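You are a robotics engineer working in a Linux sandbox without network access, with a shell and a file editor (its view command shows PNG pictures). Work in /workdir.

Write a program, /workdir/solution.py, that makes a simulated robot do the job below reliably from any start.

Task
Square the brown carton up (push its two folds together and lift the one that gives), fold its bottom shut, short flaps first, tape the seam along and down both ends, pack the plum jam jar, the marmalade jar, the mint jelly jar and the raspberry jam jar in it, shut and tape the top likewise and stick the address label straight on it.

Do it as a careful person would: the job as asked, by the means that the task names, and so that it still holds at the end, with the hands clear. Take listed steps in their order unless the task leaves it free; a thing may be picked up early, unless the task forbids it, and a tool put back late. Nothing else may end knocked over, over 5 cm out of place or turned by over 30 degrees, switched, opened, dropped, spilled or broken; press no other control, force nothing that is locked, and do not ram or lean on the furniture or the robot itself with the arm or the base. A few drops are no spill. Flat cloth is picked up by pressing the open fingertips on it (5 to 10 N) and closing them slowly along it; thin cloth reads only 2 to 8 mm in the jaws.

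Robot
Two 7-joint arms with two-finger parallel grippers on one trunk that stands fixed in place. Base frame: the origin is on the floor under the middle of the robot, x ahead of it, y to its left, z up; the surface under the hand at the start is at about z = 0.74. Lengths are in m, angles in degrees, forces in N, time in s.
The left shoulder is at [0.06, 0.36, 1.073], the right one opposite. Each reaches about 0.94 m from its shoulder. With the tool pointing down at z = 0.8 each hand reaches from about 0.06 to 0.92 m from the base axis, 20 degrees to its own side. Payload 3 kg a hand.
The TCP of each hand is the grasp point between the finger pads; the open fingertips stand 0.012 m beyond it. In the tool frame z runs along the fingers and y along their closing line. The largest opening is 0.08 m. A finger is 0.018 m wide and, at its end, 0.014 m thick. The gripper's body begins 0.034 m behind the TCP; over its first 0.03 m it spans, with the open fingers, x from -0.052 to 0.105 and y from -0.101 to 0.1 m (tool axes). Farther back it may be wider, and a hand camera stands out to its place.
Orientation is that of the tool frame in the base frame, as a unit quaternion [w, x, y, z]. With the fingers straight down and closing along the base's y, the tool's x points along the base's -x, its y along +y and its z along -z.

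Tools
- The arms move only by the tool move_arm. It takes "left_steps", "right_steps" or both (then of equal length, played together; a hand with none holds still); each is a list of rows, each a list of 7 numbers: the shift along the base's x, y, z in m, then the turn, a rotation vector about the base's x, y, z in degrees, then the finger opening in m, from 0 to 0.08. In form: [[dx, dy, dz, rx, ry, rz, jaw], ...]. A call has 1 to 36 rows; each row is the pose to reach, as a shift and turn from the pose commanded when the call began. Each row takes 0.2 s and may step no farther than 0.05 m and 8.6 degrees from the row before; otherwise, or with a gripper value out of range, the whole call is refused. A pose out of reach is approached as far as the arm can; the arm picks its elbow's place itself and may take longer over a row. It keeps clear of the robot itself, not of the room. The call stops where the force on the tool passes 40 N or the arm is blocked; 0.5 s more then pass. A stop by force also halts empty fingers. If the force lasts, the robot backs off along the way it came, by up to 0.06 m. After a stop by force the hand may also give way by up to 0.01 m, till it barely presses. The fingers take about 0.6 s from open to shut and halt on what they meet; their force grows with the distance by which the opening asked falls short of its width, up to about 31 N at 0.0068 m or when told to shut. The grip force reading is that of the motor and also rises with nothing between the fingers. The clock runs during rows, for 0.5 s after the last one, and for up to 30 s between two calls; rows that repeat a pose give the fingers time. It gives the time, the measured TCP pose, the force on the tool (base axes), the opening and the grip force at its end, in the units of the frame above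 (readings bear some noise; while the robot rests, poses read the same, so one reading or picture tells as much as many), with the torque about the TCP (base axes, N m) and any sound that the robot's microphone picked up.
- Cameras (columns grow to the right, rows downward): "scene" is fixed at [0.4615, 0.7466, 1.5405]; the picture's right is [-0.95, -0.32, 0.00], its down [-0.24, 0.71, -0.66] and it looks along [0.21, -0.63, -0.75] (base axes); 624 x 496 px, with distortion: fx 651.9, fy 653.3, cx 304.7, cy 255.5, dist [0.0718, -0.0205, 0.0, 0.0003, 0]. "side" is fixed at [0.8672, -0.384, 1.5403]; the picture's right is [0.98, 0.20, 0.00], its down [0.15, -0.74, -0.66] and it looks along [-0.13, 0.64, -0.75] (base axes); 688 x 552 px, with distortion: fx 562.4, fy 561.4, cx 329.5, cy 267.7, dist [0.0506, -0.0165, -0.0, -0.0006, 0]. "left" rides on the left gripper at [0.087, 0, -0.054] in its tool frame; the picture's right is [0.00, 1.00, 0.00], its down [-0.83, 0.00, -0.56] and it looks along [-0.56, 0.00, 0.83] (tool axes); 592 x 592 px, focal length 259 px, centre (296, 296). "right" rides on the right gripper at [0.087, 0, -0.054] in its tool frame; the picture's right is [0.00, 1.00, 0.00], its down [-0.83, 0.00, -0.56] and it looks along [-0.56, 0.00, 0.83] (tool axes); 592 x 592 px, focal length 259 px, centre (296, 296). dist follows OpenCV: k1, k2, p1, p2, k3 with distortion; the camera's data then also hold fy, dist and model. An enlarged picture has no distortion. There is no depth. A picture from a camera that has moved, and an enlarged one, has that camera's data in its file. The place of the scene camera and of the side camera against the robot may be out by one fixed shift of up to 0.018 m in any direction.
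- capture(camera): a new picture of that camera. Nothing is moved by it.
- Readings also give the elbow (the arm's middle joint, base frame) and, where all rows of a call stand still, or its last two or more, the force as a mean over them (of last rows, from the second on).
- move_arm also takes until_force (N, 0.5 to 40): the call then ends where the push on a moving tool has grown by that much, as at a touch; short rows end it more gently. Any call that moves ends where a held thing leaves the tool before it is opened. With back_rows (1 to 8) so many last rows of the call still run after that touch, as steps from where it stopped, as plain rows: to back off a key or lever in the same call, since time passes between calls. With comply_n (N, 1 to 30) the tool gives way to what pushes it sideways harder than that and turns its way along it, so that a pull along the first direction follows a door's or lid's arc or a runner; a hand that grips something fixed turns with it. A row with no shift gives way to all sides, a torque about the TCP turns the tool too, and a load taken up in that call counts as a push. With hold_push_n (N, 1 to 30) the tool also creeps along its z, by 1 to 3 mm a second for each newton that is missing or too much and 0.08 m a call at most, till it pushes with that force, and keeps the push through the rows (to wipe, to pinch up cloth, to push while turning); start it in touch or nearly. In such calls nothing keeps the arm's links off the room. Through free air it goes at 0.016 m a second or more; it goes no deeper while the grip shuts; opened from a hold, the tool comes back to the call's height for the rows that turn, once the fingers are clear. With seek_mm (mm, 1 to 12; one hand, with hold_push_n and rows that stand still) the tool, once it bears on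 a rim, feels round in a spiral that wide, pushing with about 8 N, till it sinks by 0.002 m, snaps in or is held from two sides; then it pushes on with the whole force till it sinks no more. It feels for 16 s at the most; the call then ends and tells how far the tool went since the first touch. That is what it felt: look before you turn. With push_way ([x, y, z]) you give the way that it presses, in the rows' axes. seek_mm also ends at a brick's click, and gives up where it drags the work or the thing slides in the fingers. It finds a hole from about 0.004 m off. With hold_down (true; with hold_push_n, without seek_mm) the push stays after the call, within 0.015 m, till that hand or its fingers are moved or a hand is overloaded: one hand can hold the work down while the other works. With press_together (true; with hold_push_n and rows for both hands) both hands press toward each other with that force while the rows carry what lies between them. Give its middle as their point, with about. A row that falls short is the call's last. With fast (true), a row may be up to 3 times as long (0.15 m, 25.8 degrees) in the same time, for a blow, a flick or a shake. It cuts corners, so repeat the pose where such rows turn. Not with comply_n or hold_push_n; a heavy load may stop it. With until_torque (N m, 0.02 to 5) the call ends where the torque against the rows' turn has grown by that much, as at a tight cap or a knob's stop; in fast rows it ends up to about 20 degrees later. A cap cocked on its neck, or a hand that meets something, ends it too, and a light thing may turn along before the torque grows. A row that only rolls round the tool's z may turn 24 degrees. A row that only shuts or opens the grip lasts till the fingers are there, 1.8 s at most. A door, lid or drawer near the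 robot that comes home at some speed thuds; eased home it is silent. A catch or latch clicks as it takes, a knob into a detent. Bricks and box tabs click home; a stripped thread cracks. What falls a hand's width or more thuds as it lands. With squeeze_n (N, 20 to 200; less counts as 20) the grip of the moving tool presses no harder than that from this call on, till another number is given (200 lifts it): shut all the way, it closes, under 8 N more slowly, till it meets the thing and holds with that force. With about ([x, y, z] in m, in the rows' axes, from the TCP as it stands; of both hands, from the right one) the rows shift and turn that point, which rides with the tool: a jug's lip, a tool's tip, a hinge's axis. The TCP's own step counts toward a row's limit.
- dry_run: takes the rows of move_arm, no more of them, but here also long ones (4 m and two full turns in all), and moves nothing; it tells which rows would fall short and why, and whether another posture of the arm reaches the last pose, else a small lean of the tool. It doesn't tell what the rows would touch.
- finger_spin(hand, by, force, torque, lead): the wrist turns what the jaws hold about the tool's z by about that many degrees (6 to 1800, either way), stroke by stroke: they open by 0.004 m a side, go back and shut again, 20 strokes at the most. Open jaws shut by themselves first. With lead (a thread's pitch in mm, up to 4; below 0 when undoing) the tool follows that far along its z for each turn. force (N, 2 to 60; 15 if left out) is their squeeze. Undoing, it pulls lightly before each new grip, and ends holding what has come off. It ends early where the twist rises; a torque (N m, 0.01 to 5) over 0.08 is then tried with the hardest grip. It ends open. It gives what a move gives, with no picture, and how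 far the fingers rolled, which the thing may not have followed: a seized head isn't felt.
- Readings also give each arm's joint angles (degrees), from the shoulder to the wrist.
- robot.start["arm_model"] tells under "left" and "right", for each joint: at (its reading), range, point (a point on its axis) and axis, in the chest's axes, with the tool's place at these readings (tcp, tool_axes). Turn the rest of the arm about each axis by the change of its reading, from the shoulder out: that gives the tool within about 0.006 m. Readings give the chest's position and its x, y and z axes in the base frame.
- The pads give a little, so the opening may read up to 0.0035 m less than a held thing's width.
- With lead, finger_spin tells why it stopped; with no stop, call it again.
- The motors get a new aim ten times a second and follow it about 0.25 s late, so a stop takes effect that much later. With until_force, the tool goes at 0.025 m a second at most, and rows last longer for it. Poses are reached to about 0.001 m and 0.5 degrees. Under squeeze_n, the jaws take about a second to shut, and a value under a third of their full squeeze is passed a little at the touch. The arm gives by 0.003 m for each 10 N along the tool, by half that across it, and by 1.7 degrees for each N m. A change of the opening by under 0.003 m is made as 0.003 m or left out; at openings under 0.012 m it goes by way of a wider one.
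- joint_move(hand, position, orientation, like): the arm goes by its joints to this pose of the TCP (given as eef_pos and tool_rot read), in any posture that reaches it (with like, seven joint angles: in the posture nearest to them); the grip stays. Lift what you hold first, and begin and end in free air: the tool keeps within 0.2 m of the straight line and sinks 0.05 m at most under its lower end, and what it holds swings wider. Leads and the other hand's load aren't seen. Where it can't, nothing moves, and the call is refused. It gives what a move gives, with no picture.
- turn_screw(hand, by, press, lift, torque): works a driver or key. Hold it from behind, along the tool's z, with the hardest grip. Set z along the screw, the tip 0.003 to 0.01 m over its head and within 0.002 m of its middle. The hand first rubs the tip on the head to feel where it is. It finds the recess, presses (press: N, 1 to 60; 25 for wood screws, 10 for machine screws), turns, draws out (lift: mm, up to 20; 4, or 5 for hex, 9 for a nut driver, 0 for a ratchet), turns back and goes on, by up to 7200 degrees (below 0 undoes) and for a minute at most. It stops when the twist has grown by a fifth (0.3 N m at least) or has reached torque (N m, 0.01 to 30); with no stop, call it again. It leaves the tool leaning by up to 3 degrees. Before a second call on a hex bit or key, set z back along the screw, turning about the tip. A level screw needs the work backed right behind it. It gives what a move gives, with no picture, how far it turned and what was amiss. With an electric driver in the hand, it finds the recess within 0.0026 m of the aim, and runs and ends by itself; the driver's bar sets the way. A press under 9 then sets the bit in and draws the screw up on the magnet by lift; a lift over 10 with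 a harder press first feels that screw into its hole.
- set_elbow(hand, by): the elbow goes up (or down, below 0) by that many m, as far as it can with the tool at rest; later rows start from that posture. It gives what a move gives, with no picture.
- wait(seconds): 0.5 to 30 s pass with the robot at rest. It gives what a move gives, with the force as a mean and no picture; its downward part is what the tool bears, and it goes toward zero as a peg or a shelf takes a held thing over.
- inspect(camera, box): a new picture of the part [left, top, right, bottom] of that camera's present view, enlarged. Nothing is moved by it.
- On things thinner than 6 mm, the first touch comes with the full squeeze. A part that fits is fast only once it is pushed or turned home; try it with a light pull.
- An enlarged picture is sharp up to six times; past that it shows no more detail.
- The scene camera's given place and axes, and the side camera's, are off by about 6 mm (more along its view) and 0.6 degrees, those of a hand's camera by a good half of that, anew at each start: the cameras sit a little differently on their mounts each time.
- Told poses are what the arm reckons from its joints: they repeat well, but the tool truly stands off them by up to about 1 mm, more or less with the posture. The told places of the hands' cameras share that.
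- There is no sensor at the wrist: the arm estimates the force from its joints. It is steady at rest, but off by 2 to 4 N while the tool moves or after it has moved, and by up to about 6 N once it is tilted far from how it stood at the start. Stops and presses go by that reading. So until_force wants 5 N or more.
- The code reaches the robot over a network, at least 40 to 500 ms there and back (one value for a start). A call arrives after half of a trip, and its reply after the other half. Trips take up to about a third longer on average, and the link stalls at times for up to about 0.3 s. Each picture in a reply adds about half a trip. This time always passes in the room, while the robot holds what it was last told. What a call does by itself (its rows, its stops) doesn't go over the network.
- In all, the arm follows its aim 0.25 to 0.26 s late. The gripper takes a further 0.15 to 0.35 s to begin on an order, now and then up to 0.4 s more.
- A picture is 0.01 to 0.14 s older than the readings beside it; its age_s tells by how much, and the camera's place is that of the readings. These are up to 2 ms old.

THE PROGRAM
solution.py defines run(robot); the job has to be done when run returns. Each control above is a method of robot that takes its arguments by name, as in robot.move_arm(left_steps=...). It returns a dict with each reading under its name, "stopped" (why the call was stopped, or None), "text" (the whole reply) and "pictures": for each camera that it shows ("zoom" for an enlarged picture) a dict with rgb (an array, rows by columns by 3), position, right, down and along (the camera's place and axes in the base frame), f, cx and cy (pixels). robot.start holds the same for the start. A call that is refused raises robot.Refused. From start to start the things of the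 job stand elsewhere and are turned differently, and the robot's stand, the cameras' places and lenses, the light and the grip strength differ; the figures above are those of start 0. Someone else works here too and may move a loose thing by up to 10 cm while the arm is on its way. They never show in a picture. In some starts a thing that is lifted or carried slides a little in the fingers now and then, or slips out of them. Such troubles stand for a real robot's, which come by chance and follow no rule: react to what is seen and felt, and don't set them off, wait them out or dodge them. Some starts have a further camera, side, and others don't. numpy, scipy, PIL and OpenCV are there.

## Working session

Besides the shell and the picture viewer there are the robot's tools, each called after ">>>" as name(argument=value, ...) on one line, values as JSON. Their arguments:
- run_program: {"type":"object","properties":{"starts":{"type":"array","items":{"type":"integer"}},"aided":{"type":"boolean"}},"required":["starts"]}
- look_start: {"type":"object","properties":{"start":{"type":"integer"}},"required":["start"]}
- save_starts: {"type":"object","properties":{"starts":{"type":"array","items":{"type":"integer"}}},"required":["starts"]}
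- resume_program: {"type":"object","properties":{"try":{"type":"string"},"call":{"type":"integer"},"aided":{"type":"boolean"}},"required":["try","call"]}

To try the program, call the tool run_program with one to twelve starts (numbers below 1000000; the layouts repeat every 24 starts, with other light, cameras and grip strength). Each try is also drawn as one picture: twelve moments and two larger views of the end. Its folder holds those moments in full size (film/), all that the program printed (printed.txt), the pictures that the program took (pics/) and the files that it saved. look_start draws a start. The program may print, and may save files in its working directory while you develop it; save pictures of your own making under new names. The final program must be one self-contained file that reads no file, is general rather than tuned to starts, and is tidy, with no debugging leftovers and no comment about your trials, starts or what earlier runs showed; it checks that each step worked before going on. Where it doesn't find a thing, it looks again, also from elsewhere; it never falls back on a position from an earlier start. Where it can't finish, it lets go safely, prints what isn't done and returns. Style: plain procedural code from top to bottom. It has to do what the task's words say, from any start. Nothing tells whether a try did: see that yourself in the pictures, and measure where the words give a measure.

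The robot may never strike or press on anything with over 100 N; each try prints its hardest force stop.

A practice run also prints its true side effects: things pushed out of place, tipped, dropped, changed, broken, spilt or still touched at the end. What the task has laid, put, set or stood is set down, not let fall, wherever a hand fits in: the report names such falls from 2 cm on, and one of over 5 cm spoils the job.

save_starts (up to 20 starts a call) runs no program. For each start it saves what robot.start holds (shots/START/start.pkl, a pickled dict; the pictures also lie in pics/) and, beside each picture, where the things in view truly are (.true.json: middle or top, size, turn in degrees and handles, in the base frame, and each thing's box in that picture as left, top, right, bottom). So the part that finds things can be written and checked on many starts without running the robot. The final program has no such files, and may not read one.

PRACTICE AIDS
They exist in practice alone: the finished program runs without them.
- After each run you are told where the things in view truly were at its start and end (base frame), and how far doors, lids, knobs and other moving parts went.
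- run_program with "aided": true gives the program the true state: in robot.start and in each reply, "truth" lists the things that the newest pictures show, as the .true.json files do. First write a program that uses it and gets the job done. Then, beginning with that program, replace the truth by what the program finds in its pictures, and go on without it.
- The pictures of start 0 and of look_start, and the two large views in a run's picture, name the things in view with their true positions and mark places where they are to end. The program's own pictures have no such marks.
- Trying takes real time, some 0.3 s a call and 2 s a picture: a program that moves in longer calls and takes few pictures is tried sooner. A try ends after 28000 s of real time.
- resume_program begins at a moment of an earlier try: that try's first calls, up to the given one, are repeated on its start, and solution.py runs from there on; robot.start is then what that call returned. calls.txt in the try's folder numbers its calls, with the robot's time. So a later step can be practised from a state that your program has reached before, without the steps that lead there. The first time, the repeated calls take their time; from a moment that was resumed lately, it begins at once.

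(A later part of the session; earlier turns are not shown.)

```bash
cd /workdir && cat fin/c_vision.py fin/d_find.py
```

```text
# ---------------------------------------------------------------- pictures and model fitting

CLEAR_ROWS = 372    # below this row of a hand camera's picture the hand sees itself


def log_colours(rgb):
    """Per pixel: log(R/G), log(B/G) and log(G)."""
    red, green, blue = np.log(rgb.astype(np.float32) + 8).transpose(2, 0, 1)
    return np.dstack([red - green, blue - green, green])


def white_balance(picture):
    """The colour cast of a hand camera, read off the white body of its own gripper."""
    return np.median(log_colours(picture["rgb"][560:, 200:400]), axis=(0, 1)) * (1, 1, 0)


def make_view(hand, picture):
    rgb = cv2.GaussianBlur(picture["rgb"][:CLEAR_ROWS], (0, 0), 0.7)
    colours = log_colours(rgb) - S.tint[hand].astype(np.float32)
    colours[..., 2] -= np.median(colours[..., 2])
    view = SimpleNamespace(
        hand=hand, rgb=rgb.astype(np.float32), colours=colours,
        told_place=np.array(picture["position"]), focal=picture["f"], centre=vec(picture["cx"], picture["cy"]) - 0.5,
        told_axes=np.column_stack([picture["right"], picture["down"], picture["along"]]))
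    mount_camera(view, S.mount[hand])
    return view


def mount_camera(view, mount):
    """Correct the told pose of a view by the camera's shift and turn on its mount."""
    view.place = view.told_place + view.told_axes @ mount[:3]
    view.axes = view.told_axes @ Rotation.from_rotvec(mount[3:], degrees=True).as_matrix()


def project(view, points):
    local = (points - view.place) @ view.axes
    return local[..., :2] / np.maximum(local[..., 2:], 0.02) * view.focal + view.centre


def sample(image, pixels, outside=0.0):
    """Bilinear samples of an image at an array of (column, row) pairs."""
    return cv2.remap(image, pixels.astype(np.float32), None, cv2.INTER_LINEAR, borderValue=(outside,) * 3)


def in_picture(view, pixels, margin=0):
    rows, columns = view.rgb.shape[:2]
    return np.all((pixels >= margin) & (pixels <= vec(columns, rows) - 1 - margin), axis=-1)


def likeness(view, name):
    """How much each pixel looks like the named colour, from 0 to 1."""
    *ranges, tolerance = COLOURS[name]
    off = view.colours - np.clip(view.colours, *np.float32(ranges).T)
    return 1 / (1 + (np.sum(off ** 2, axis=2) / np.float32(tolerance ** 2)) ** 2)


def silhouette(view, pieces):
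    """The mask that a list of convex pieces covers in a view."""
    mask = np.zeros(view.rgb.shape[:2], np.uint8)
    for piece in project(view, pieces):
        hull = cv2.convexHull(np.clip(piece * 16, -30000, 30000).astype(np.int32))
        cv2.fillConvexPoly(mask, hull, 1, shift=4)
    return mask


def fit_region(views, model, start, steps, colour, cost=0.0):
    """Shift a model's parameters, in ever smaller steps, till it covers as much of a colour and as little else as it can.

    cost: the pixels that a parameter has to gain for each unit that it moves.
    """
    gains = [2 * likeness(view, colour) - 1 for view in views]

    def score(values):
        pieces = model(values)
        covered = sum(cv2.sumElems(gain * silhouette(view, pieces))[0] for view, gain in zip(views, gains))
        return covered - np.sum(cost * np.abs(values - start))

    best = start = np.array(start, float)
    best_score = score(start)
    for scale in (1, 0.5, 0.25, 0.12):
        for _ in range(8):
            before = best_score
            for change in np.diag(steps)[np.flatnonzero(steps)] * scale:
                for trial in (best + change, best - change):
                    trial_score = score(trial)
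                    if trial_score > best_score:
                        best, best_score = trial, trial_score
                        break
            if best_score == before:
                break
    return best


def outline(view, pieces):
    """Points along the silhouette: weights on the pieces' corners, and the outward normal in the picture."""
    corners = project(view, pieces)
    count = corners.shape[1]
    weights, normals = [], []
    for number, piece in enumerate(corners):
        hull = cv2.convexHull(piece.astype(np.float32), returnPoints=False).ravel()
        for a, b in zip(hull, np.roll(hull, -1)):
            along = piece[b] - piece[a]
            length = np.linalg.norm(along) + 1e-9
            samples = int(np.clip(length / 5, 1, 60))
            share = (np.arange(samples) + 0.5) / samples
            weight = np.zeros((samples, corners.size // 2))
            weight[:, number * count + a], weight[:, number * count + b] = 1 - share, share
            weights.append(weight)
            normals.append(np.tile(vec(along[1], -along[0]) / length, (samples, 1)))
    weights, normals = np.vstack(weights), np.vstack(normals)
    pixels = weights @ corners.reshape(-1, 2)
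    covered = sample(silhouette(view, pieces).astype(np.float32), (pixels + 2.5 * normals)[None])[0] > 0.2
    keep = ~covered & in_picture(view, pixels, 4)
    return weights[keep], normals[keep], pixels[keep]


def find_edges(view, match, pixels, normals, reach):
    """Along each normal, where the matching colour ends (in pixels from the given point), and how clearly."""
    offsets = np.arange(-reach - 2, reach + 2.1, 0.5)
    line = pixels[:, None] + offsets[:, None] * normals[:, None]
    rgb, inside = sample(view.rgb, line), sample(match, line)
    change = np.linalg.norm(rgb[:, 5:-3] - rgb[:, 3:-5], axis=2) / (rgb[:, 4:-4].sum(axis=2) + 100)
    ends = np.clip(inside[:, :-8] - inside[:, 8:], 0, 1)
    offsets = offsets[4:-4]
    rows = np.arange(len(pixels))
    peak = np.argmax(ends * np.sqrt(change) / (1 + (offsets / reach) ** 2), axis=1)
    near = np.abs(offsets - offsets[peak, None]) <= 1.5
    weight = near * change ** 3 + 1e-12
    return (weight @ offsets) / weight.sum(axis=1), ends[rows, peak]


def fit_edges(views, model, start, spread, colour, reaches=(8, 5, 3, 3)):
    """Fit a model's outline to the edges of a colour; gives the parameters and the share of the outline that was found.

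    model(values, view) gives the pieces. spread says how far each parameter is expected to be off; 0 keeps it fixed.
    """
    start, spread = np.array(start, float), np.array(spread, float)
    values, free = start.copy(), np.flatnonzero(spread)
    matches = [likeness(view, colour) for view in views]
    for reach in reaches:
        slopes, gaps, clarity = [], [], []
        for view, match in zip(views, matches):
            weights, normals, pixels = outline(view, model(values, view))
            if len(pixels) == 0:
                continue
            gap, clear = find_edges(view, match, pixels, normals, reach)
            slope = []
            for change in np.diag(spread)[free]:
                pieces = model(values + 0.02 * change, view)
                moved = weights @ project(view, pieces).reshape(-1, 2)
                slope.append(np.sum((moved - pixels) * normals, axis=1) / 0.02)
            slopes.append(np.column_stack(slope))
            gaps.append(gap)
            clarity.append(clear)
        if not gaps:
            return values, 0.0
        slopes, gaps, clarity = np.vstack(slopes), np.concatenate(gaps), np.concatenate(clarity)
        step, off = np.zeros(len(free)), (values - start)[free] / spread[free]
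        for tolerance in (reach, reach / 2, reach / 4):
            weight = clarity * (clarity > 0.25) / (1 + ((gaps - slopes @ step) / tolerance) ** 2) / 4
            step = np.linalg.solve(slopes.T * weight @ slopes + np.eye(len(free)), slopes.T * weight @ gaps - off)
        values[free] += step * spread[free]
    return values, np.mean((clarity > 0.25) & (np.abs(gaps - slopes @ step) < 1.5))


def search(views, parts, turns=(0,), near=None):
    """The place and turn on the table where flat, coloured parts (outline, height, colour, hollow) match best, and how well.

    With near, only places within 0.12 m of that one count.
    """
    cell, half = 0.004, 70
    xs, ys = np.arange(0.42, 1.0, cell), np.arange(-0.62, 0.66, cell)
    allowed = 1 if near is None else np.hypot(xs[:, None] - near[0], ys - near[1]) < 0.12
    maps = []
    for _, height, colour, _ in parts:
        grid = np.stack(np.broadcast_arrays(xs[:, None], ys, S.table + height), axis=-1)
        maps.append(np.max([sample(likeness(view, colour), project(view, grid)) for view in views], axis=0))
    best = (0.0, 0.0, 0.0, 0.0)
    for turn in turns:
        score = allowed
        for (shape, _, _, hollow), plan in zip(parts, maps):
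            kernel = np.zeros((2 * half + 1, 2 * half + 1), np.uint8)
            polygon = np.int32(16 * ((shape @ rot_z(turn)[:2, :2].T)[:, ::-1] / cell + half))
            if hollow:
                cv2.polylines(kernel, [polygon], True, 1, shift=4)
            else:
                cv2.fillPoly(kernel, [polygon], 1, shift=4)
            score = score * cv2.filter2D(plan, -1, kernel / np.float32(kernel.sum()), borderType=cv2.BORDER_CONSTANT)
        i, j = np.unravel_index(np.argmax(score), score.shape)
        best = max(best, (float(score[i, j]), xs[i], ys[j], turn))
    return vec(*best[1:]), best[0]


def circle(radius):
    angles = np.arange(0, 360, 15)
    return radius * np.column_stack([cos(angles), sin(angles)])


def rectangle(x0, x1, y0, y1):
    return np.array([[x0, y0], [x1, y0], [x1, y1], [x0, y1]])


def place_shape(shape, x, y, turn, z):
    return np.column_stack([shape, np.zeros(len(shape))]) @ rot_z(turn).T + (x, y, z)


# ---------------------------------------------------------------- the carton's shape

def carton_pieces(attitude, values, other_end=0.0):
    """The carton's walls and flaps as boxes of eight corners.

    attitude: "lying" on a long wall, "standing" with its tube upright, or "on end" on a short wall.
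    values: x, y, turn, the angle between the walls, and how far the far, near, left and right flaps are folded in.
    other_end: how far the four flaps of the tube's other end are folded in.
    """
    x, y, turn, angle = values[:4]
    along, across, tube = {
        "lying": (-Y, vec(0, -cos(angle), sin(angle)), -X),
        "standing": (X, vec(cos(angle), sin(angle), 0), Z),
        "on end": (vec(0, cos(angle), sin(angle)), Y, -X),
    }[attitude]
    walls = ((LONG * along, SHORT * across, INSET), (-LONG * along, SHORT * across, INSET),
             (SHORT * across, LONG * along, 0), (-SHORT * across, LONG * along, 0))
    boxes = []
    for (offset, width, inset), fold in zip(walls, values[4:8]):
        side = unit(width)
        out = unit(offset - side * (offset @ side))
        half = WALL / 2 - inset
        boxes.append((offset / 2 - half * tube, width, 2 * half * tube, CARD * out))
        for end, bend in ((1, fold), (-1, other_end)):
            thickness = CARD * (cos(bend) * out + end * sin(bend) * tube)
            boxes.append(((offset + CARD * out - thickness) / 2 + end * half * tube, width - 2 * FLAP_GAP * side,
                          FLAP * (end * cos(bend) * tube - sin(bend) * out), thickness))
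    shares = np.array([(1, a, b, c) for a in (-0.5, 0.5) for b in (0, 1) for c in (0, 1)])
    pieces = shares @ np.array(boxes)
    if attitude == "lying":
        pieces = pieces + SHORT / 2 * across
    return pieces @ rot_z(turn).T + (x, y, S.table - pieces[..., 2].min())


# ---------------------------------------------------------------- finding the things

def look(hand):
    return make_view(hand, S.robot.capture(camera=hand)["pictures"][hand])


def overviews(hands=HANDS):
    """Pictures of the table from above, taken from another place each time that more are asked for."""
    for x, y, z in ((0.04, 0.24, 0.36), (0.12, 0.36, 0.34), (0.0, 0.17, 0.44)):
        withdraw(*hands)
        travel({hand: (vec(S.edge + x, SIDE[hand] * y, S.table + z), DOWN, 0.08) for hand in hands}, CAMERA_NEAR)
        yield [look(hand) for hand in hands]


def see_edge(views):
    """How far ahead the table begins."""
    xs, ys = np.arange(0.35, 0.75, 0.002), np.arange(-0.5, 0.5, 0.01)
    grid = np.stack(np.broadcast_arrays(xs[:, None], ys, S.table), axis=-1)
    plan = np.max([sample(likeness(view, "table"), project(view, grid)) for view in views], axis=0).mean(axis=1)
    rise = plan[6:] - plan[:-6]
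    return xs[np.argmax(rise) + 3] if rise.max() > 0.3 else None


def see_flat_carton(views):
    half = WALL / 2 + FLAP
    place, score = search(views, [(rectangle(-half, half, -LONG / 2 - SHORT, LONG / 2), 0.01, "card", False)],
                          range(-60, 61, 5))
    return vec(*place, FLAT_ANGLE, 0, 0, 0, 0) if score > 0.8 else None


def see_jar(views, name, floor=0.0, near=None):
    """The middle of a jar that stands on the table, or so much higher."""
    height = floor + JAR_HEIGHT
    place, score = search(views, [(circle(LID_SPOT - 0.004), height, name, False),
                                  (circle(LID_SPOT + 0.003), height, "gold", True)], near=near)
    if score < 0.3:
        return None

    def model(values, view):
        return place_shape(circle(LID_SPOT), *values, 0, S.table + height)[None]

    place, found = fit_edges(views, model, place[:2], [0.005, 0.005], name)
    return place if found > 0.6 else None


def see_gun(views):
    """The middle of the tape gun's roll, and the gun's turn."""
    handle = rectangle(*HANDLE_ENDS, *HANDLE_SIDES)
    place, score = search(views, [(circle(HUB_RADIUS - 0.004), ROLL_TOP, "red", False),
                                  (circle(ROLL_RADIUS - 0.008), ROLL_TOP, "roll", True),
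                                  (handle, HANDLE_TOP, "red", False)], range(-90, 91, 3))
    if score < 0.3:
        return None

    def model(values, view):
        bar = np.vstack([place_shape(handle, *values, S.table + z) for z in (HANDLE_TOP, HANDLE_TOP - 0.028)])
        return np.stack([place_shape(circle(HUB_RADIUS), *values, S.table + ROLL_TOP), np.tile(bar, (3, 1))])

    place, found = fit_edges(views, model, place, [0.005, 0.005, 3], "red")
    return place if found > 0.55 else None


def fit_label(views, place, z):
    def model(values, view):
        return place_shape(rectangle(-LABEL_LENGTH / 2, LABEL_LENGTH / 2, -LABEL_WIDTH / 2, LABEL_WIDTH / 2), *values, z)[None]

    place, found = fit_edges(views, model, place, [0.005, 0.005, 5], "paper")
    return place if found > 0.55 else None


def see_label(views):
    """The middle of the label on its feeder, and its turn; its x runs from the free end to the feeder."""
    x, y = LABEL_LENGTH / 2, LABEL_WIDTH / 2
    place, score = search(views, [(rectangle(-x, x, -y, y), FEEDER_HEIGHT, "paper", False),
                                  (rectangle(x + 0.004, x + 0.02, -y, y), FEEDER_HEIGHT, "feeder", False),
                                  (rectangle(0, x, y + 0.003, y + 0.011), FEEDER_HEIGHT, "feeder", False),
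                                  (rectangle(0, x, -y - 0.011, -y - 0.003), FEEDER_HEIGHT, "feeder", False)],
                          range(-90, 91, 5))
    return fit_label(views, place, S.table + FEEDER_HEIGHT) if score > 0.15 else None


def find(name, see, hands=HANDS):
    """Look for a thing from one place after another."""
    for views in overviews(hands):
        place = see(views)
        if place is not None:
            return place
    raise Failed(f"the {name} is nowhere to be seen")


def survey():
    """Find everything that the job needs."""
    seekers = {"table's edge": see_edge, "carton": see_flat_carton, "tape gun": see_gun, "label": see_label}
    seekers.update({name: lambda views, name=name: see_jar(views, name) for name in JARS})
    S.places = {}
    for views in overviews():
        for name in seekers.keys() - S.places.keys():
            place = seekers[name](views)
            if place is not None:
                S.places[name] = place
        if len(S.places) == len(seekers):
            S.edge, S.carton = S.places.pop("table's edge"), S.places.pop("carton")
            return
    raise Failed("not found: " + ", ".join(sorted(seekers.keys() - S.places.keys())))


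def side_views(x, y, rise=0.0):
    """A picture of a place from each side."""
    withdraw(*HANDS)
    travel({hand: (vec(x, y + side * 0.19, S.table + 0.36 + rise), sideways(side, 18), 0.08)
            for hand, side in SIDE.items()}, CAMERA_OUT)
    return [look(hand) for hand in HANDS]


def fit_carton(views, guess):
    """The carton's parameters near a guess, and the share of its outline that was found."""
    def model(values, view=None):
        return carton_pieces(S.attitude, values, S.other_end)

    loose = np.ones(4) if S.attitude == "standing" else np.zeros(4)
    values = fit_region(views, model, guess, [0.02, 0.02, 8, 0, 0, 0, 0, 0], "card")
    values = fit_region(views, model, values, [0.008, 0.008, 4, 8, *(40 * loose)], "card", vec(0, 0, 0, 0, 4, 4, 4, 4))
    return fit_edges(views, model, values, [0.005, 0.005, 3, 3, *(6 + 4 * loose)], "card")


def find_carton():
    """Measure the carton afresh, starting from how it is expected to be."""
    for shift, rise in ((0, 0), (0, 0.05), (-0.06, 0.08)):
        x, y = S.carton[:2]
        views = side_views(min(x, S.edge + 0.14) + shift, y - (0.06 if S.attitude == "lying" else 0), rise)
        values, found = fit_carton(views, S.carton)
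        if found > 0.6:
            S.carton = values
            return views
        S.carton[:2] = values[:2]
    raise Failed("the carton does not look as it should")


def calibrate():
    """Work out how each camera sits on its hand, from pictures of the flat carton with the hand turned several ways."""
    def model(values, view):
        first = 8 + 6 * HANDS.index(view.hand)
        mount_camera(view, values[first:first + 6])
        return carton_pieces("lying", values)[3:9]

    for _ in range(3):
        views = find_carton()
        x, y = S.carton[0], S.carton[1] - 0.07
        for ahead, height, turn, posture in ((0.07, 0.27, -165, CAMERA_FAR), (0.0, 0.25, -60, CAMERA_OUT),
                                             (0.0, 0.30, 15, CAMERA_NEAR)):
            travel({hand: (vec(x + ahead, y + side * 0.17, S.table + height), rot_z(side * turn) @ DOWN)
                    for hand, side in SIDE.items()}, posture)
            views += [look(hand) for hand in HANDS]
        values, found = fit_edges(views, model, [*S.carton[:3], FLAT_ANGLE, 0, 0, 0, 0, *np.zeros(12)],
                                  [0.01, 0.01, 5, 0, 0, 0, 0, 0] + 2 * [0.003, 0.003, 0.003, 0.3, 0.3, 0.3],
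                                  "card", (8, 5, 3, 3, 3))
        if found > 0.8:
            S.mount = {"left": values[8:14], "right": values[14:]}
            S.carton = values[:8]
            return
    raise Failed("the pictures of the flat carton do not agree")
```

```bash
cd /workdir && sed -n 1,400p fin/e_steps.py
```

```text
# ---------------------------------------------------------------- squaring the carton up

def obstacles():
    """The loose things round the carton, as discs: x, y, radius."""
    discs = [(*S.places[name], JAR_RADIUS) for name in JARS if name in S.places]
    x, y, turn = S.places["label"]
    discs.append((x + 0.03 * cos(turn), y + 0.03 * sin(turn), 0.085))
    x, y, turn = S.places["tape gun"]
    discs.append((x, y, ROLL_RADIUS))
    for along in np.linspace(*HANDLE_ENDS, 5):
        discs.append((*(vec(x, y, 0) + rot_z(turn) @ vec(along, GUN_GRIP[1], 0))[:2], 0.02))
    return np.array(discs)


def free_band():
    """From where to where, right to left, the front of the table is free."""
    x, y, radius = obstacles().T
    half = np.sqrt(np.maximum(radius ** 2 - np.maximum(x - S.edge - 0.2, 0) ** 2, 0))
    left = y > 0.05
    return (np.max((y + half)[~left & (half > 0)], initial=-0.4), np.min((y - half)[left & (half > 0)], initial=0.4))


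def slide_path(start, goal):
    """The way for the flat carton that keeps it farthest from the other things."""
    discs = obstacles()

    def clearance(place):
        local = (discs[:, :2] - place[:2]) @ rot_z(place[2])[:2, :2] + (0, SHORT / 2)
        outside = np.maximum(np.abs(local) - (WALL / 2 + FLAP, (LONG + SHORT) / 2), 0)
        return np.min(np.linalg.norm(outside, axis=1) - discs[:, 2])

    shares = [vec(x, y, turn) for x in (0.5, 0) for y in (0.5, 1, 0) for turn in (0.5, 1, 0)]
    paths = [np.vstack([np.linspace(start, via, 7)[1:], np.linspace(via, goal, 7)[1:]])
             for via in (start + share * (goal - start) for share in shares)]
    return max(paths, key=lambda path: min(0.02, *map(clearance, path[1:])))


def slide_carton():
    """Drag the lying carton square to the table's edge, with its bottom flaps sticking out over it."""
    def on_carton(place, height):
        frame = rot_z(place[2])
        return by_tip(vec(*place[:2], S.table + height) + frame @ vec(-0.01, -0.06, 0), frame @ endways(-1, 12), 0.08, 1)

    right, left = free_band()
    goal = vec(S.edge + 0.068, min(max(left - 0.24, right + 0.275), left - 0.17, 0.07), 0)
    for _ in range(6):
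        find_carton()
        start = S.carton[:3]
        if np.all(np.abs(start - goal) < (0.009, 0.01, 4)):
            return
        top = 0.012 + SHORT * sin(S.carton[3])
        move(on_carton(start, top + 0.12), (vec(S.edge, -0.33, S.table + 0.36),), exact=False)
        move(on_carton(start, top + 0.01))
        move(on_carton(start, -0.005), step=0.01, until_force=14)
        height = position("left")[2] - on_carton(start, 0)[0][2] - 0.004
        path = slide_path(start, goal + np.clip(goal - start, -0.005, 0.005) * (1, 1, 0))
        move([on_carton(place, height) for place in (start, *path)], step=0.012, turn=4, hold=1)
        S.carton[:4] = (*goal, FLAT_ANGLE)
    raise Failed("the carton cannot be slid to the table's edge")


def feel_table():
    """Find the table's height by touching it beside the carton."""
    x, y = S.carton[:2]
    spot = vec(x - 0.02, y - LONG / 2 - SHORT - 0.02, S.table)
    move(right=[by_tip(spot + height * Z, sideways(-1, 0), 0.04) for height in (0.15, 0.02)])
    move(right=by_tip(spot - 0.02 * Z, sideways(-1, 0), 0.04), step=0.004, until_force=6)
    if not S.reading["stopped"]:
        raise Failed("the table was not felt")
    S.table = position("right")[2] - 0.012


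def open_folds():
    """Push the two folds together, lift the right one along its arc and hold it till the creases have given."""
    x, y, turn, start = S.carton[:4]
    frame = rot_z(turn)

    def at_fold(side, angle, push, shift=0.0):
        origin = vec(x, y + shift, S.table)
        if side > 0:
            lean = np.interp(angle, (40, 55, 75), (-6, 10, 27))
            tip = vec(0, LONG / 2 - push, 0.001 + 0.018 * max(sin(lean), 0))
            return by_tip(origin + frame @ tip, frame @ sideways(1, lean), 0.04, -1)
        tip = vec(0, -LONG / 2 - SHORT * cos(angle) + push, SHORT * sin(angle) + 0.004)
        return by_tip(origin + frame @ tip, frame @ sideways(-1, 0), 0.04, -1)

    def arc(angles, shift=0.0):
        pushes = np.interp(angles, (6, 12, 20, 30, 60, 75), (0.015, 0.010, 0.005, 0.003, 0.002, 0.0005))
        return lambda side: [at_fold(side, angle, push, shift) for angle, push in zip(angles, pushes)]

    start = start if start > 8 else 2
    shift = min(0, free_band()[1] - 0.168 - (y + LONG / 2))
    move_both(lambda side: [above(at_fold(side, start, -0.011), height) for height in (0.15, 0.02)])
    move_both(lambda side: at_fold(side, start, -0.011), step=0.007)
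    move_both(arc([start]), step=0.003, hold=3)
    move_both(arc(np.linspace(start, 32, 18)[1:]), step=0.004, hold=2)
    if abs(S.reading["left_force"][1]) > 13:    # still stiff: the flat carton has tipped up as a whole
        move_both(arc(np.linspace(32, start, 10)), step=0.008)
        move_both(lambda side: at_fold(side, start, -0.011), step=0.007)
        raise Failed("the folds did not give")
    move_both(arc([32], shift), step=0.012)
    move_both(arc(np.arange(34, 77, 2), shift), step=0.005, turn=3)
    wait(8)
    move_both(arc(np.arange(74, 37, -4), shift), step=0.01, turn=4)
    move_both(arc([38]), step=0.012)
    move_both(lambda side: [at_fold(side, 32, -0.004), at_fold(side, 25, -0.015)], step=0.008)
    S.carton[3] = 30


def work_spot():
    """Where the standing carton is best reached by both hands: x, y, turn."""
    return vec(S.edge + 0.11, min(0.04, free_band()[1] - 0.225), -7)


def stand_bottom_up():
    """Pinch the right bottom flap, bend the walls past square till they keep it, and stand the carton on its top flaps."""
    x, y, turn, start = S.carton[:4]
    origin, frame = vec(x, y, S.table), rot_z(turn)

    def pinch(angle, back=0.0, jaws=0.0):
        along, normal = vec(0, -cos(angle), sin(angle)), vec(0, sin(angle), cos(angle))
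        point = vec(-0.094 - back, -LONG / 2, CARD) + 0.065 * along - CARD / 2 * normal
        return origin + frame @ point, frame @ tool_axes(X, along), jaws

    park("left")
    ready = pinch(start, 0.07, 0.022)
    move(right=(vec(S.edge - 0.06, y - 0.25, S.table + 0.26),))
    swing("right", above(ready, 0.17), (72, 48, -25, 138, -127, 77, 79))
    move(right=ready)
    move(right=pinch(start, 0, 0.022), step=0.02)
    set_jaws("right", 0)
    if opening("right") < 0.001:
        move(right=[pinch(start, 0, 0.022), ready, above(ready, 0.17)])
        raise Failed("the bottom flap was missed")
    move(right=[pinch(angle) for angle in np.linspace(start, 134, 22)[1:]])
    wait(16)
    move(right=[pinch(angle) for angle in np.linspace(134, 90, 10)[1:]], hold=1)

    held, axes, _ = pinch(90)
    pivot = origin + frame @ vec(WALL / 2 + FLAP, 0, 0)
    goal = work_spot() - (0.004, 0, 5)
    pivot_goal = vec(*goal[:2], S.table) + rot_z(goal[2]) @ vec(0, (SHORT + CARD) / 2, 0)

    def tipped(angle, overshoot):
        share = np.clip((angle - 10) / 70, 0, 1)
        motion = rot_z(turn + share * (goal[2] - 90 - overshoot - turn)) @ rot_y(angle) @ frame.T
        return pivot + share * (pivot_goal - pivot) + motion @ (held - pivot) + 0.001 * Z, motion @ axes

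    move(right=[tipped(angle, 12) for angle in range(3, 91, 3)], hold=1)
    move(right=tipped(90, 0), step=0.01, turn=3)
    set_jaws("right", 0.03)
    S.attitude, S.carton = "standing", vec(*goal, 88, 0, 0, 0, 0)
    find_carton()


def square_up():
    slide_carton()
    if S.carton[3] < 18:
        open_folds()
        find_carton()
        if S.carton[3] < 18:
            raise Failed("the carton did not open")
    stand_bottom_up()


# ---------------------------------------------------------------- folding the flaps
# The standing carton's flaps are far (1) and near (-1), the short ones, and left (1) and right (-1), the long ones.

def top_frame():
    """The middle of the plane of the upper long flaps' creases, and the carton's axes: x runs along the seam."""
    foot = FLAP if S.other_end == 0 else CARD / 2 + 0.0005
    return vec(*S.carton[:2], S.table + foot + WALL), rot_z(S.carton[2])


def in_carton(point, axes, jaws, edge):
    """by_tip for a point and an orientation that are given in the carton's top frame."""
    origin, frame = top_frame()
    return by_tip(origin + frame @ point, frame @ axes, jaws, edge)


def splay_long():
    """Bend both long flaps outward till they stay out of the way."""
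    def inside(side, angle):
        return in_carton(vec(0, side * (0.0685 + 0.055 * sin(angle)), 0.055 * cos(angle)), sideways(side, 20), 0.06, 1)

    start = min(-17, -S.carton[6:8].max() - 12)
    move_both(lambda side: [above(inside(side, start), 0.08), inside(side, start)])
    move_both(lambda side: [inside(side, angle) for angle in np.linspace(start, 90, 17)[1:]])
    wait(6)
    move_both(lambda side: [inside(side, angle) for angle in np.linspace(90, 30, 8)[1:]])
    S.carton[6:8] = -48
    find_carton()
    if S.carton[6:8].max() > -30:
        raise Failed("the long flaps do not stay open")


def splay_short():
    """Bend both short flaps outward, so that the hand fits in with a jar."""
    def inside(end, angle):
        lean, radius = (35, 0.045) if end < 0 else (np.clip(angle, 0, 60) / 3, 0.056)
        axes, along = endways(end, -end * lean), vec(end * sin(angle), 0, cos(angle))
        riding = end < 0 and angle < lean     # the flap's edge, not its face, meets the leaning finger
        tip = 0.072 * along + (0.072 - radius) * axes[:, 2] if riding else radius * along
        return in_carton(vec(end * 0.0985, 0, -0.004) + tip, axes, 0.05, 1)

    def both(angles):
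        move([inside(-1, angle) for angle in angles], [inside(1, angle) for angle in angles])

    ready = above(inside(-1, -9), 0.1)
    move(left=(ready[0] + vec(-0.05, 0.2, 0.06), ready[1]))
    swing("right", above(inside(1, -9), 0.12), CAMERA_FAR)
    move(left=[(ready[0] + vec(-0.05, 0.1, 0),), ready])
    both([-9])
    both(np.linspace(-9, 93, 27)[1:])
    wait(6)
    both(np.linspace(93, 35, 8)[1:])
    move(shifted("left", 0, 0, 0.1), shifted("right", 0, 0, 0.1), exact=False)
    withdraw("left")
    S.carton[4:6] = -50
    find_carton()
    if S.carton[4:6].max() > -30:
        raise Failed("the short flaps do not stay open")


def drag_short(end):
    """Fold an upright short flap by pressing on its edge and leading that inward; this does not tip the empty carton."""
    def on_edge(angle):
        if angle <= 90:
            inward, up = 0.072 * sin(angle) - 0.0015 * cos(angle), 0.072 * cos(angle) + CARD * sin(angle)
        else:
            inward, up = 0.058 * sin(angle) + 0.014, 0.058 * cos(angle) + CARD
        return in_carton(vec(end * (LONG / 2 - inward), -0.015, up - 0.0065), sideways(1, 0), 0.0, 0)

    start = S.carton[4 if end > 0 else 5]
    move(above(on_edge(start), 0.09), (vec(S.edge, -0.3, S.table + 0.36),))
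    move(above(on_edge(start), 0.02))
    move(on_edge(start), step=0.01, hold=1)
    move([on_edge(angle) for angle in np.linspace(start, 112, 23)[1:]], hold=1)
    wait(6)
    move([on_edge(angle) for angle in np.linspace(112, 60, 8)[1:]])


def push_short(end):
    """Fold a splayed short flap of the packed carton by pushing it from outside."""
    hand = "right" if end > 0 else "left"

    def outside(angle, gap=0.0):
        lean = np.interp(angle, (-70, -30, 60, 102), (18, 12, 12, 14) if end > 0 else (0, 0, 12, 14))
        axes = endways(end, -lean)
        along, normal = vec(-end * sin(angle), 0, cos(angle)), vec(end * cos(angle), 0, sin(angle))
        crease = vec(end * (LONG / 2 + gap), 0, -0.004) + CARD * normal
        tip = crease + 0.057 * along if angle > lean else crease + 0.072 * along + 0.015 * axes[:, 2]
        return in_carton(tip, axes, 0.04, -1)

    start = min(S.carton[4 if end > 0 else 5] - 8, 40)
    park(*(other for other in HANDS if other != hand))
    travel({hand: above(outside(start, 0.012), 0.09)}, CAMERA_FAR if end > 0 else (-15, 0, 0, 130, 0, 55, -15))
    move_hand(hand, outside(start, 0.012))
    move_hand(hand, [outside(angle) for angle in np.linspace(start, 102, 32)])
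    wait(8)
    move_hand(hand, [outside(angle) for angle in np.linspace(102, 50, 8)[1:]])


def fold_short():
    """Fold both short flaps so far in that the long ones close over them."""
    for end, index in ((1, 4), (-1, 5)):
        if S.carton[index] < 35:
            (drag_short if S.other_end == 0 else push_short)(end)
            S.carton[index] = 62
            find_carton()
            if S.carton[index] < 35:
                raise Failed("a short flap does not stay in")


def on_long(side, angle, radius=0.05, gap=0.0):
    """The fingertips on the outside of a long flap that is folded in by an angle."""
    axes = sideways(side, 38)
    along, normal = vec(0, -side * sin(angle), cos(angle)), vec(0, side * cos(angle), sin(angle))
    crease = vec(0, side * SHORT / 2, 0) + (CARD + gap) * normal
    tip = crease + radius * along if angle > -38 else crease + 0.072 * along + (0.072 - radius) * axes[:, 2]
    return in_carton(tip + 0.018 * max(0, -axes[:, 0] @ normal) * normal, axes, 0.06, -1)


def fold_long():
    """Hold the short flaps down, fold the long flaps over them and press them till they stay well in."""
    def approach(side):
        start = min(S.carton[6 if side > 0 else 7] - 7, 45)
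        ready = on_long(side, start, gap=0.012)
        return start, [(ready[0] + vec(0, side * 0.03, 0.1), *ready[1:]), ready]

    holding = in_carton(vec(0, 0.028, -0.005), sideways(1, 10), 0.08, 0)
    start, way_in = approach(-1)
    move([above(holding, 0.12), above(holding, 0.06)], way_in[0])
    move(holding, step=0.015, hold=2)
    move(right=way_in[1])
    move(right=[on_long(-1, angle) for angle in np.arange(start + 5, 61, 5)], hold=1)
    move(shifted("left", 0, 0.03, 0.11))
    move(right=[on_long(-1, angle) for angle in range(65, 91, 5)] + [on_long(-1, 90, gap=-0.006)], hold=1)
    start, way_in = approach(1)
    move(way_in)
    move([on_long(1, angle) for angle in np.arange(start + 5, 91, 5)] + [on_long(1, 90, gap=-0.004)], hold=1)
    wait(8)
    move_both(lambda side: [on_long(side, angle) for angle in range(85, 39, -5)])
    S.carton[4:8] = 75, 75, 52, 52
    find_carton()
    if S.carton[6:8].min() < 35:
        raise Failed("the long flaps do not stay in")


def shut_flaps():
    if S.carton[4:6].min() < 35 and S.carton[6:8].max() > -30:
        splay_long()
    fold_short()
    fold_long()


# ---------------------------------------------------------------- taping

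def gun_grip(place, height=0.0, jaws=0.0):
    x, y, turn = place
    return vec(x, y, S.table + height) + rot_z(turn) @ vec(*GUN_GRIP), rot_z(turn) @ rot_y(GUN_TILT) @ DOWN, jaws


def look_at_gun():
    """Find the tape gun, ending with a look from close above it."""
    for _ in range(5):
        before = S.places["tape gun"]
        travel({"right": (gun_grip(before, 0.14)[0], rot_z(before[2]) @ endways(-1, 10), 0.05)}, CAMERA_NEAR)
        place = see_gun([look("right")])
        S.places["tape gun"] = find("tape gun", see_gun, ["right"]) if place is None else place
        if place is not None and np.linalg.norm(place[:2] - before[:2]) < 0.02:
            return place
    raise Failed("the tape gun cannot be made out")


def grip_gun():
    place = look_at_gun()
    if S.gun_home is None:
        S.gun_home = place
    move(right=[gun_grip(place, 0.06, 0.05), slowly(gun_grip(place, 0, 0.05), 0.015)])
    set_jaws("right", 0)
    if not 0.018 < opening("right") < 0.026:
        raise Failed("the tape gun's handle was missed")
    S.holding = "tape gun"


def check_gun():
    """The handle has to fill the middle of the hand camera's picture."""
    if np.median(look("right").colours[40:120, 280:312, 0]) < 0.6:
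        raise Failed("the tape gun has slid in the fingers")


def gun_low(start, end):
    """The way from one pose to another that keeps the gun's lowest point just above the table."""
    spin = turn_between(start[1], end[1])
    way = []
    for share in np.linspace(0, 1, 2 + int(np.linalg.norm(spin) / 7.8)):
        point = start[0] + share * (end[0] - start[0])
        axes = Rotation.from_rotvec(share * spin, degrees=True).as_matrix() @ start[1]
        way.append((vec(*point[:2], S.table + 0.025 + np.abs(axes @ rot_y(-GUN_TILT))[2] @ (0.195, 0.05, 0.029)), axes))
    return way


def release_gun():
    set_jaws("right", 0.05)
    S.holding, S.places["tape gun"] = None, S.gun_home


def put_gun_back(way):
    """Go on from a way to where the gun was found, and lay it down."""
    home = gun_grip(S.gun_home)
    move(right=[*way, *gun_low(way[-1], home), slowly(home)], hold=1)
    release_gun()


def lay_gun_aside():
    """Lay down a gun that may hang askew in the fingers: lower it till it touches, then draw its handle back and down."""
    move(right=(position("right") + 0.025 * unit(position("right") - top_frame()[0]),), step=0.02, exact=False)
    x, y, z = position("right")
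    move(right=[(vec(x, min(y, S.carton[1] - 0.2), z),), gun_grip(S.gun_home, max(z - S.table, 0.06))], step=0.02)
    move(right=gun_grip(S.gun_home), until_force=7)
    point, back = position("right"), rot_z(S.gun_home[2]) @ -X
    rest = point[2] - gun_grip(S.gun_home)[0][2]
    move(right=[(point + rest * (away * back - down * Z),) for away, down in ((0.4, 0.17), (0.6, 0.45), (0.6, 1))], step=0.012)
    release_gun()


def roller_at(x, z, pitch=0, yaw=0, y=0.0):
    """The gun on its side, its roller at a place over the seam."""
    origin, frame = top_frame()
    axes = frame @ rot_z(yaw) @ rot_y(pitch) @ tool_axes(Y, Z)
    lever = DOWN @ (vec(*ROLLER) - GUN_GRIP + S.gun_slide * X)
    return origin + frame @ vec(x, y, z) - axes @ lever, axes @ rot_y(GUN_TILT), 0.0


def rolling(step, *path):
    return [slowly(roller_at(*point), step) for point in path]


def tape_far_end():
```

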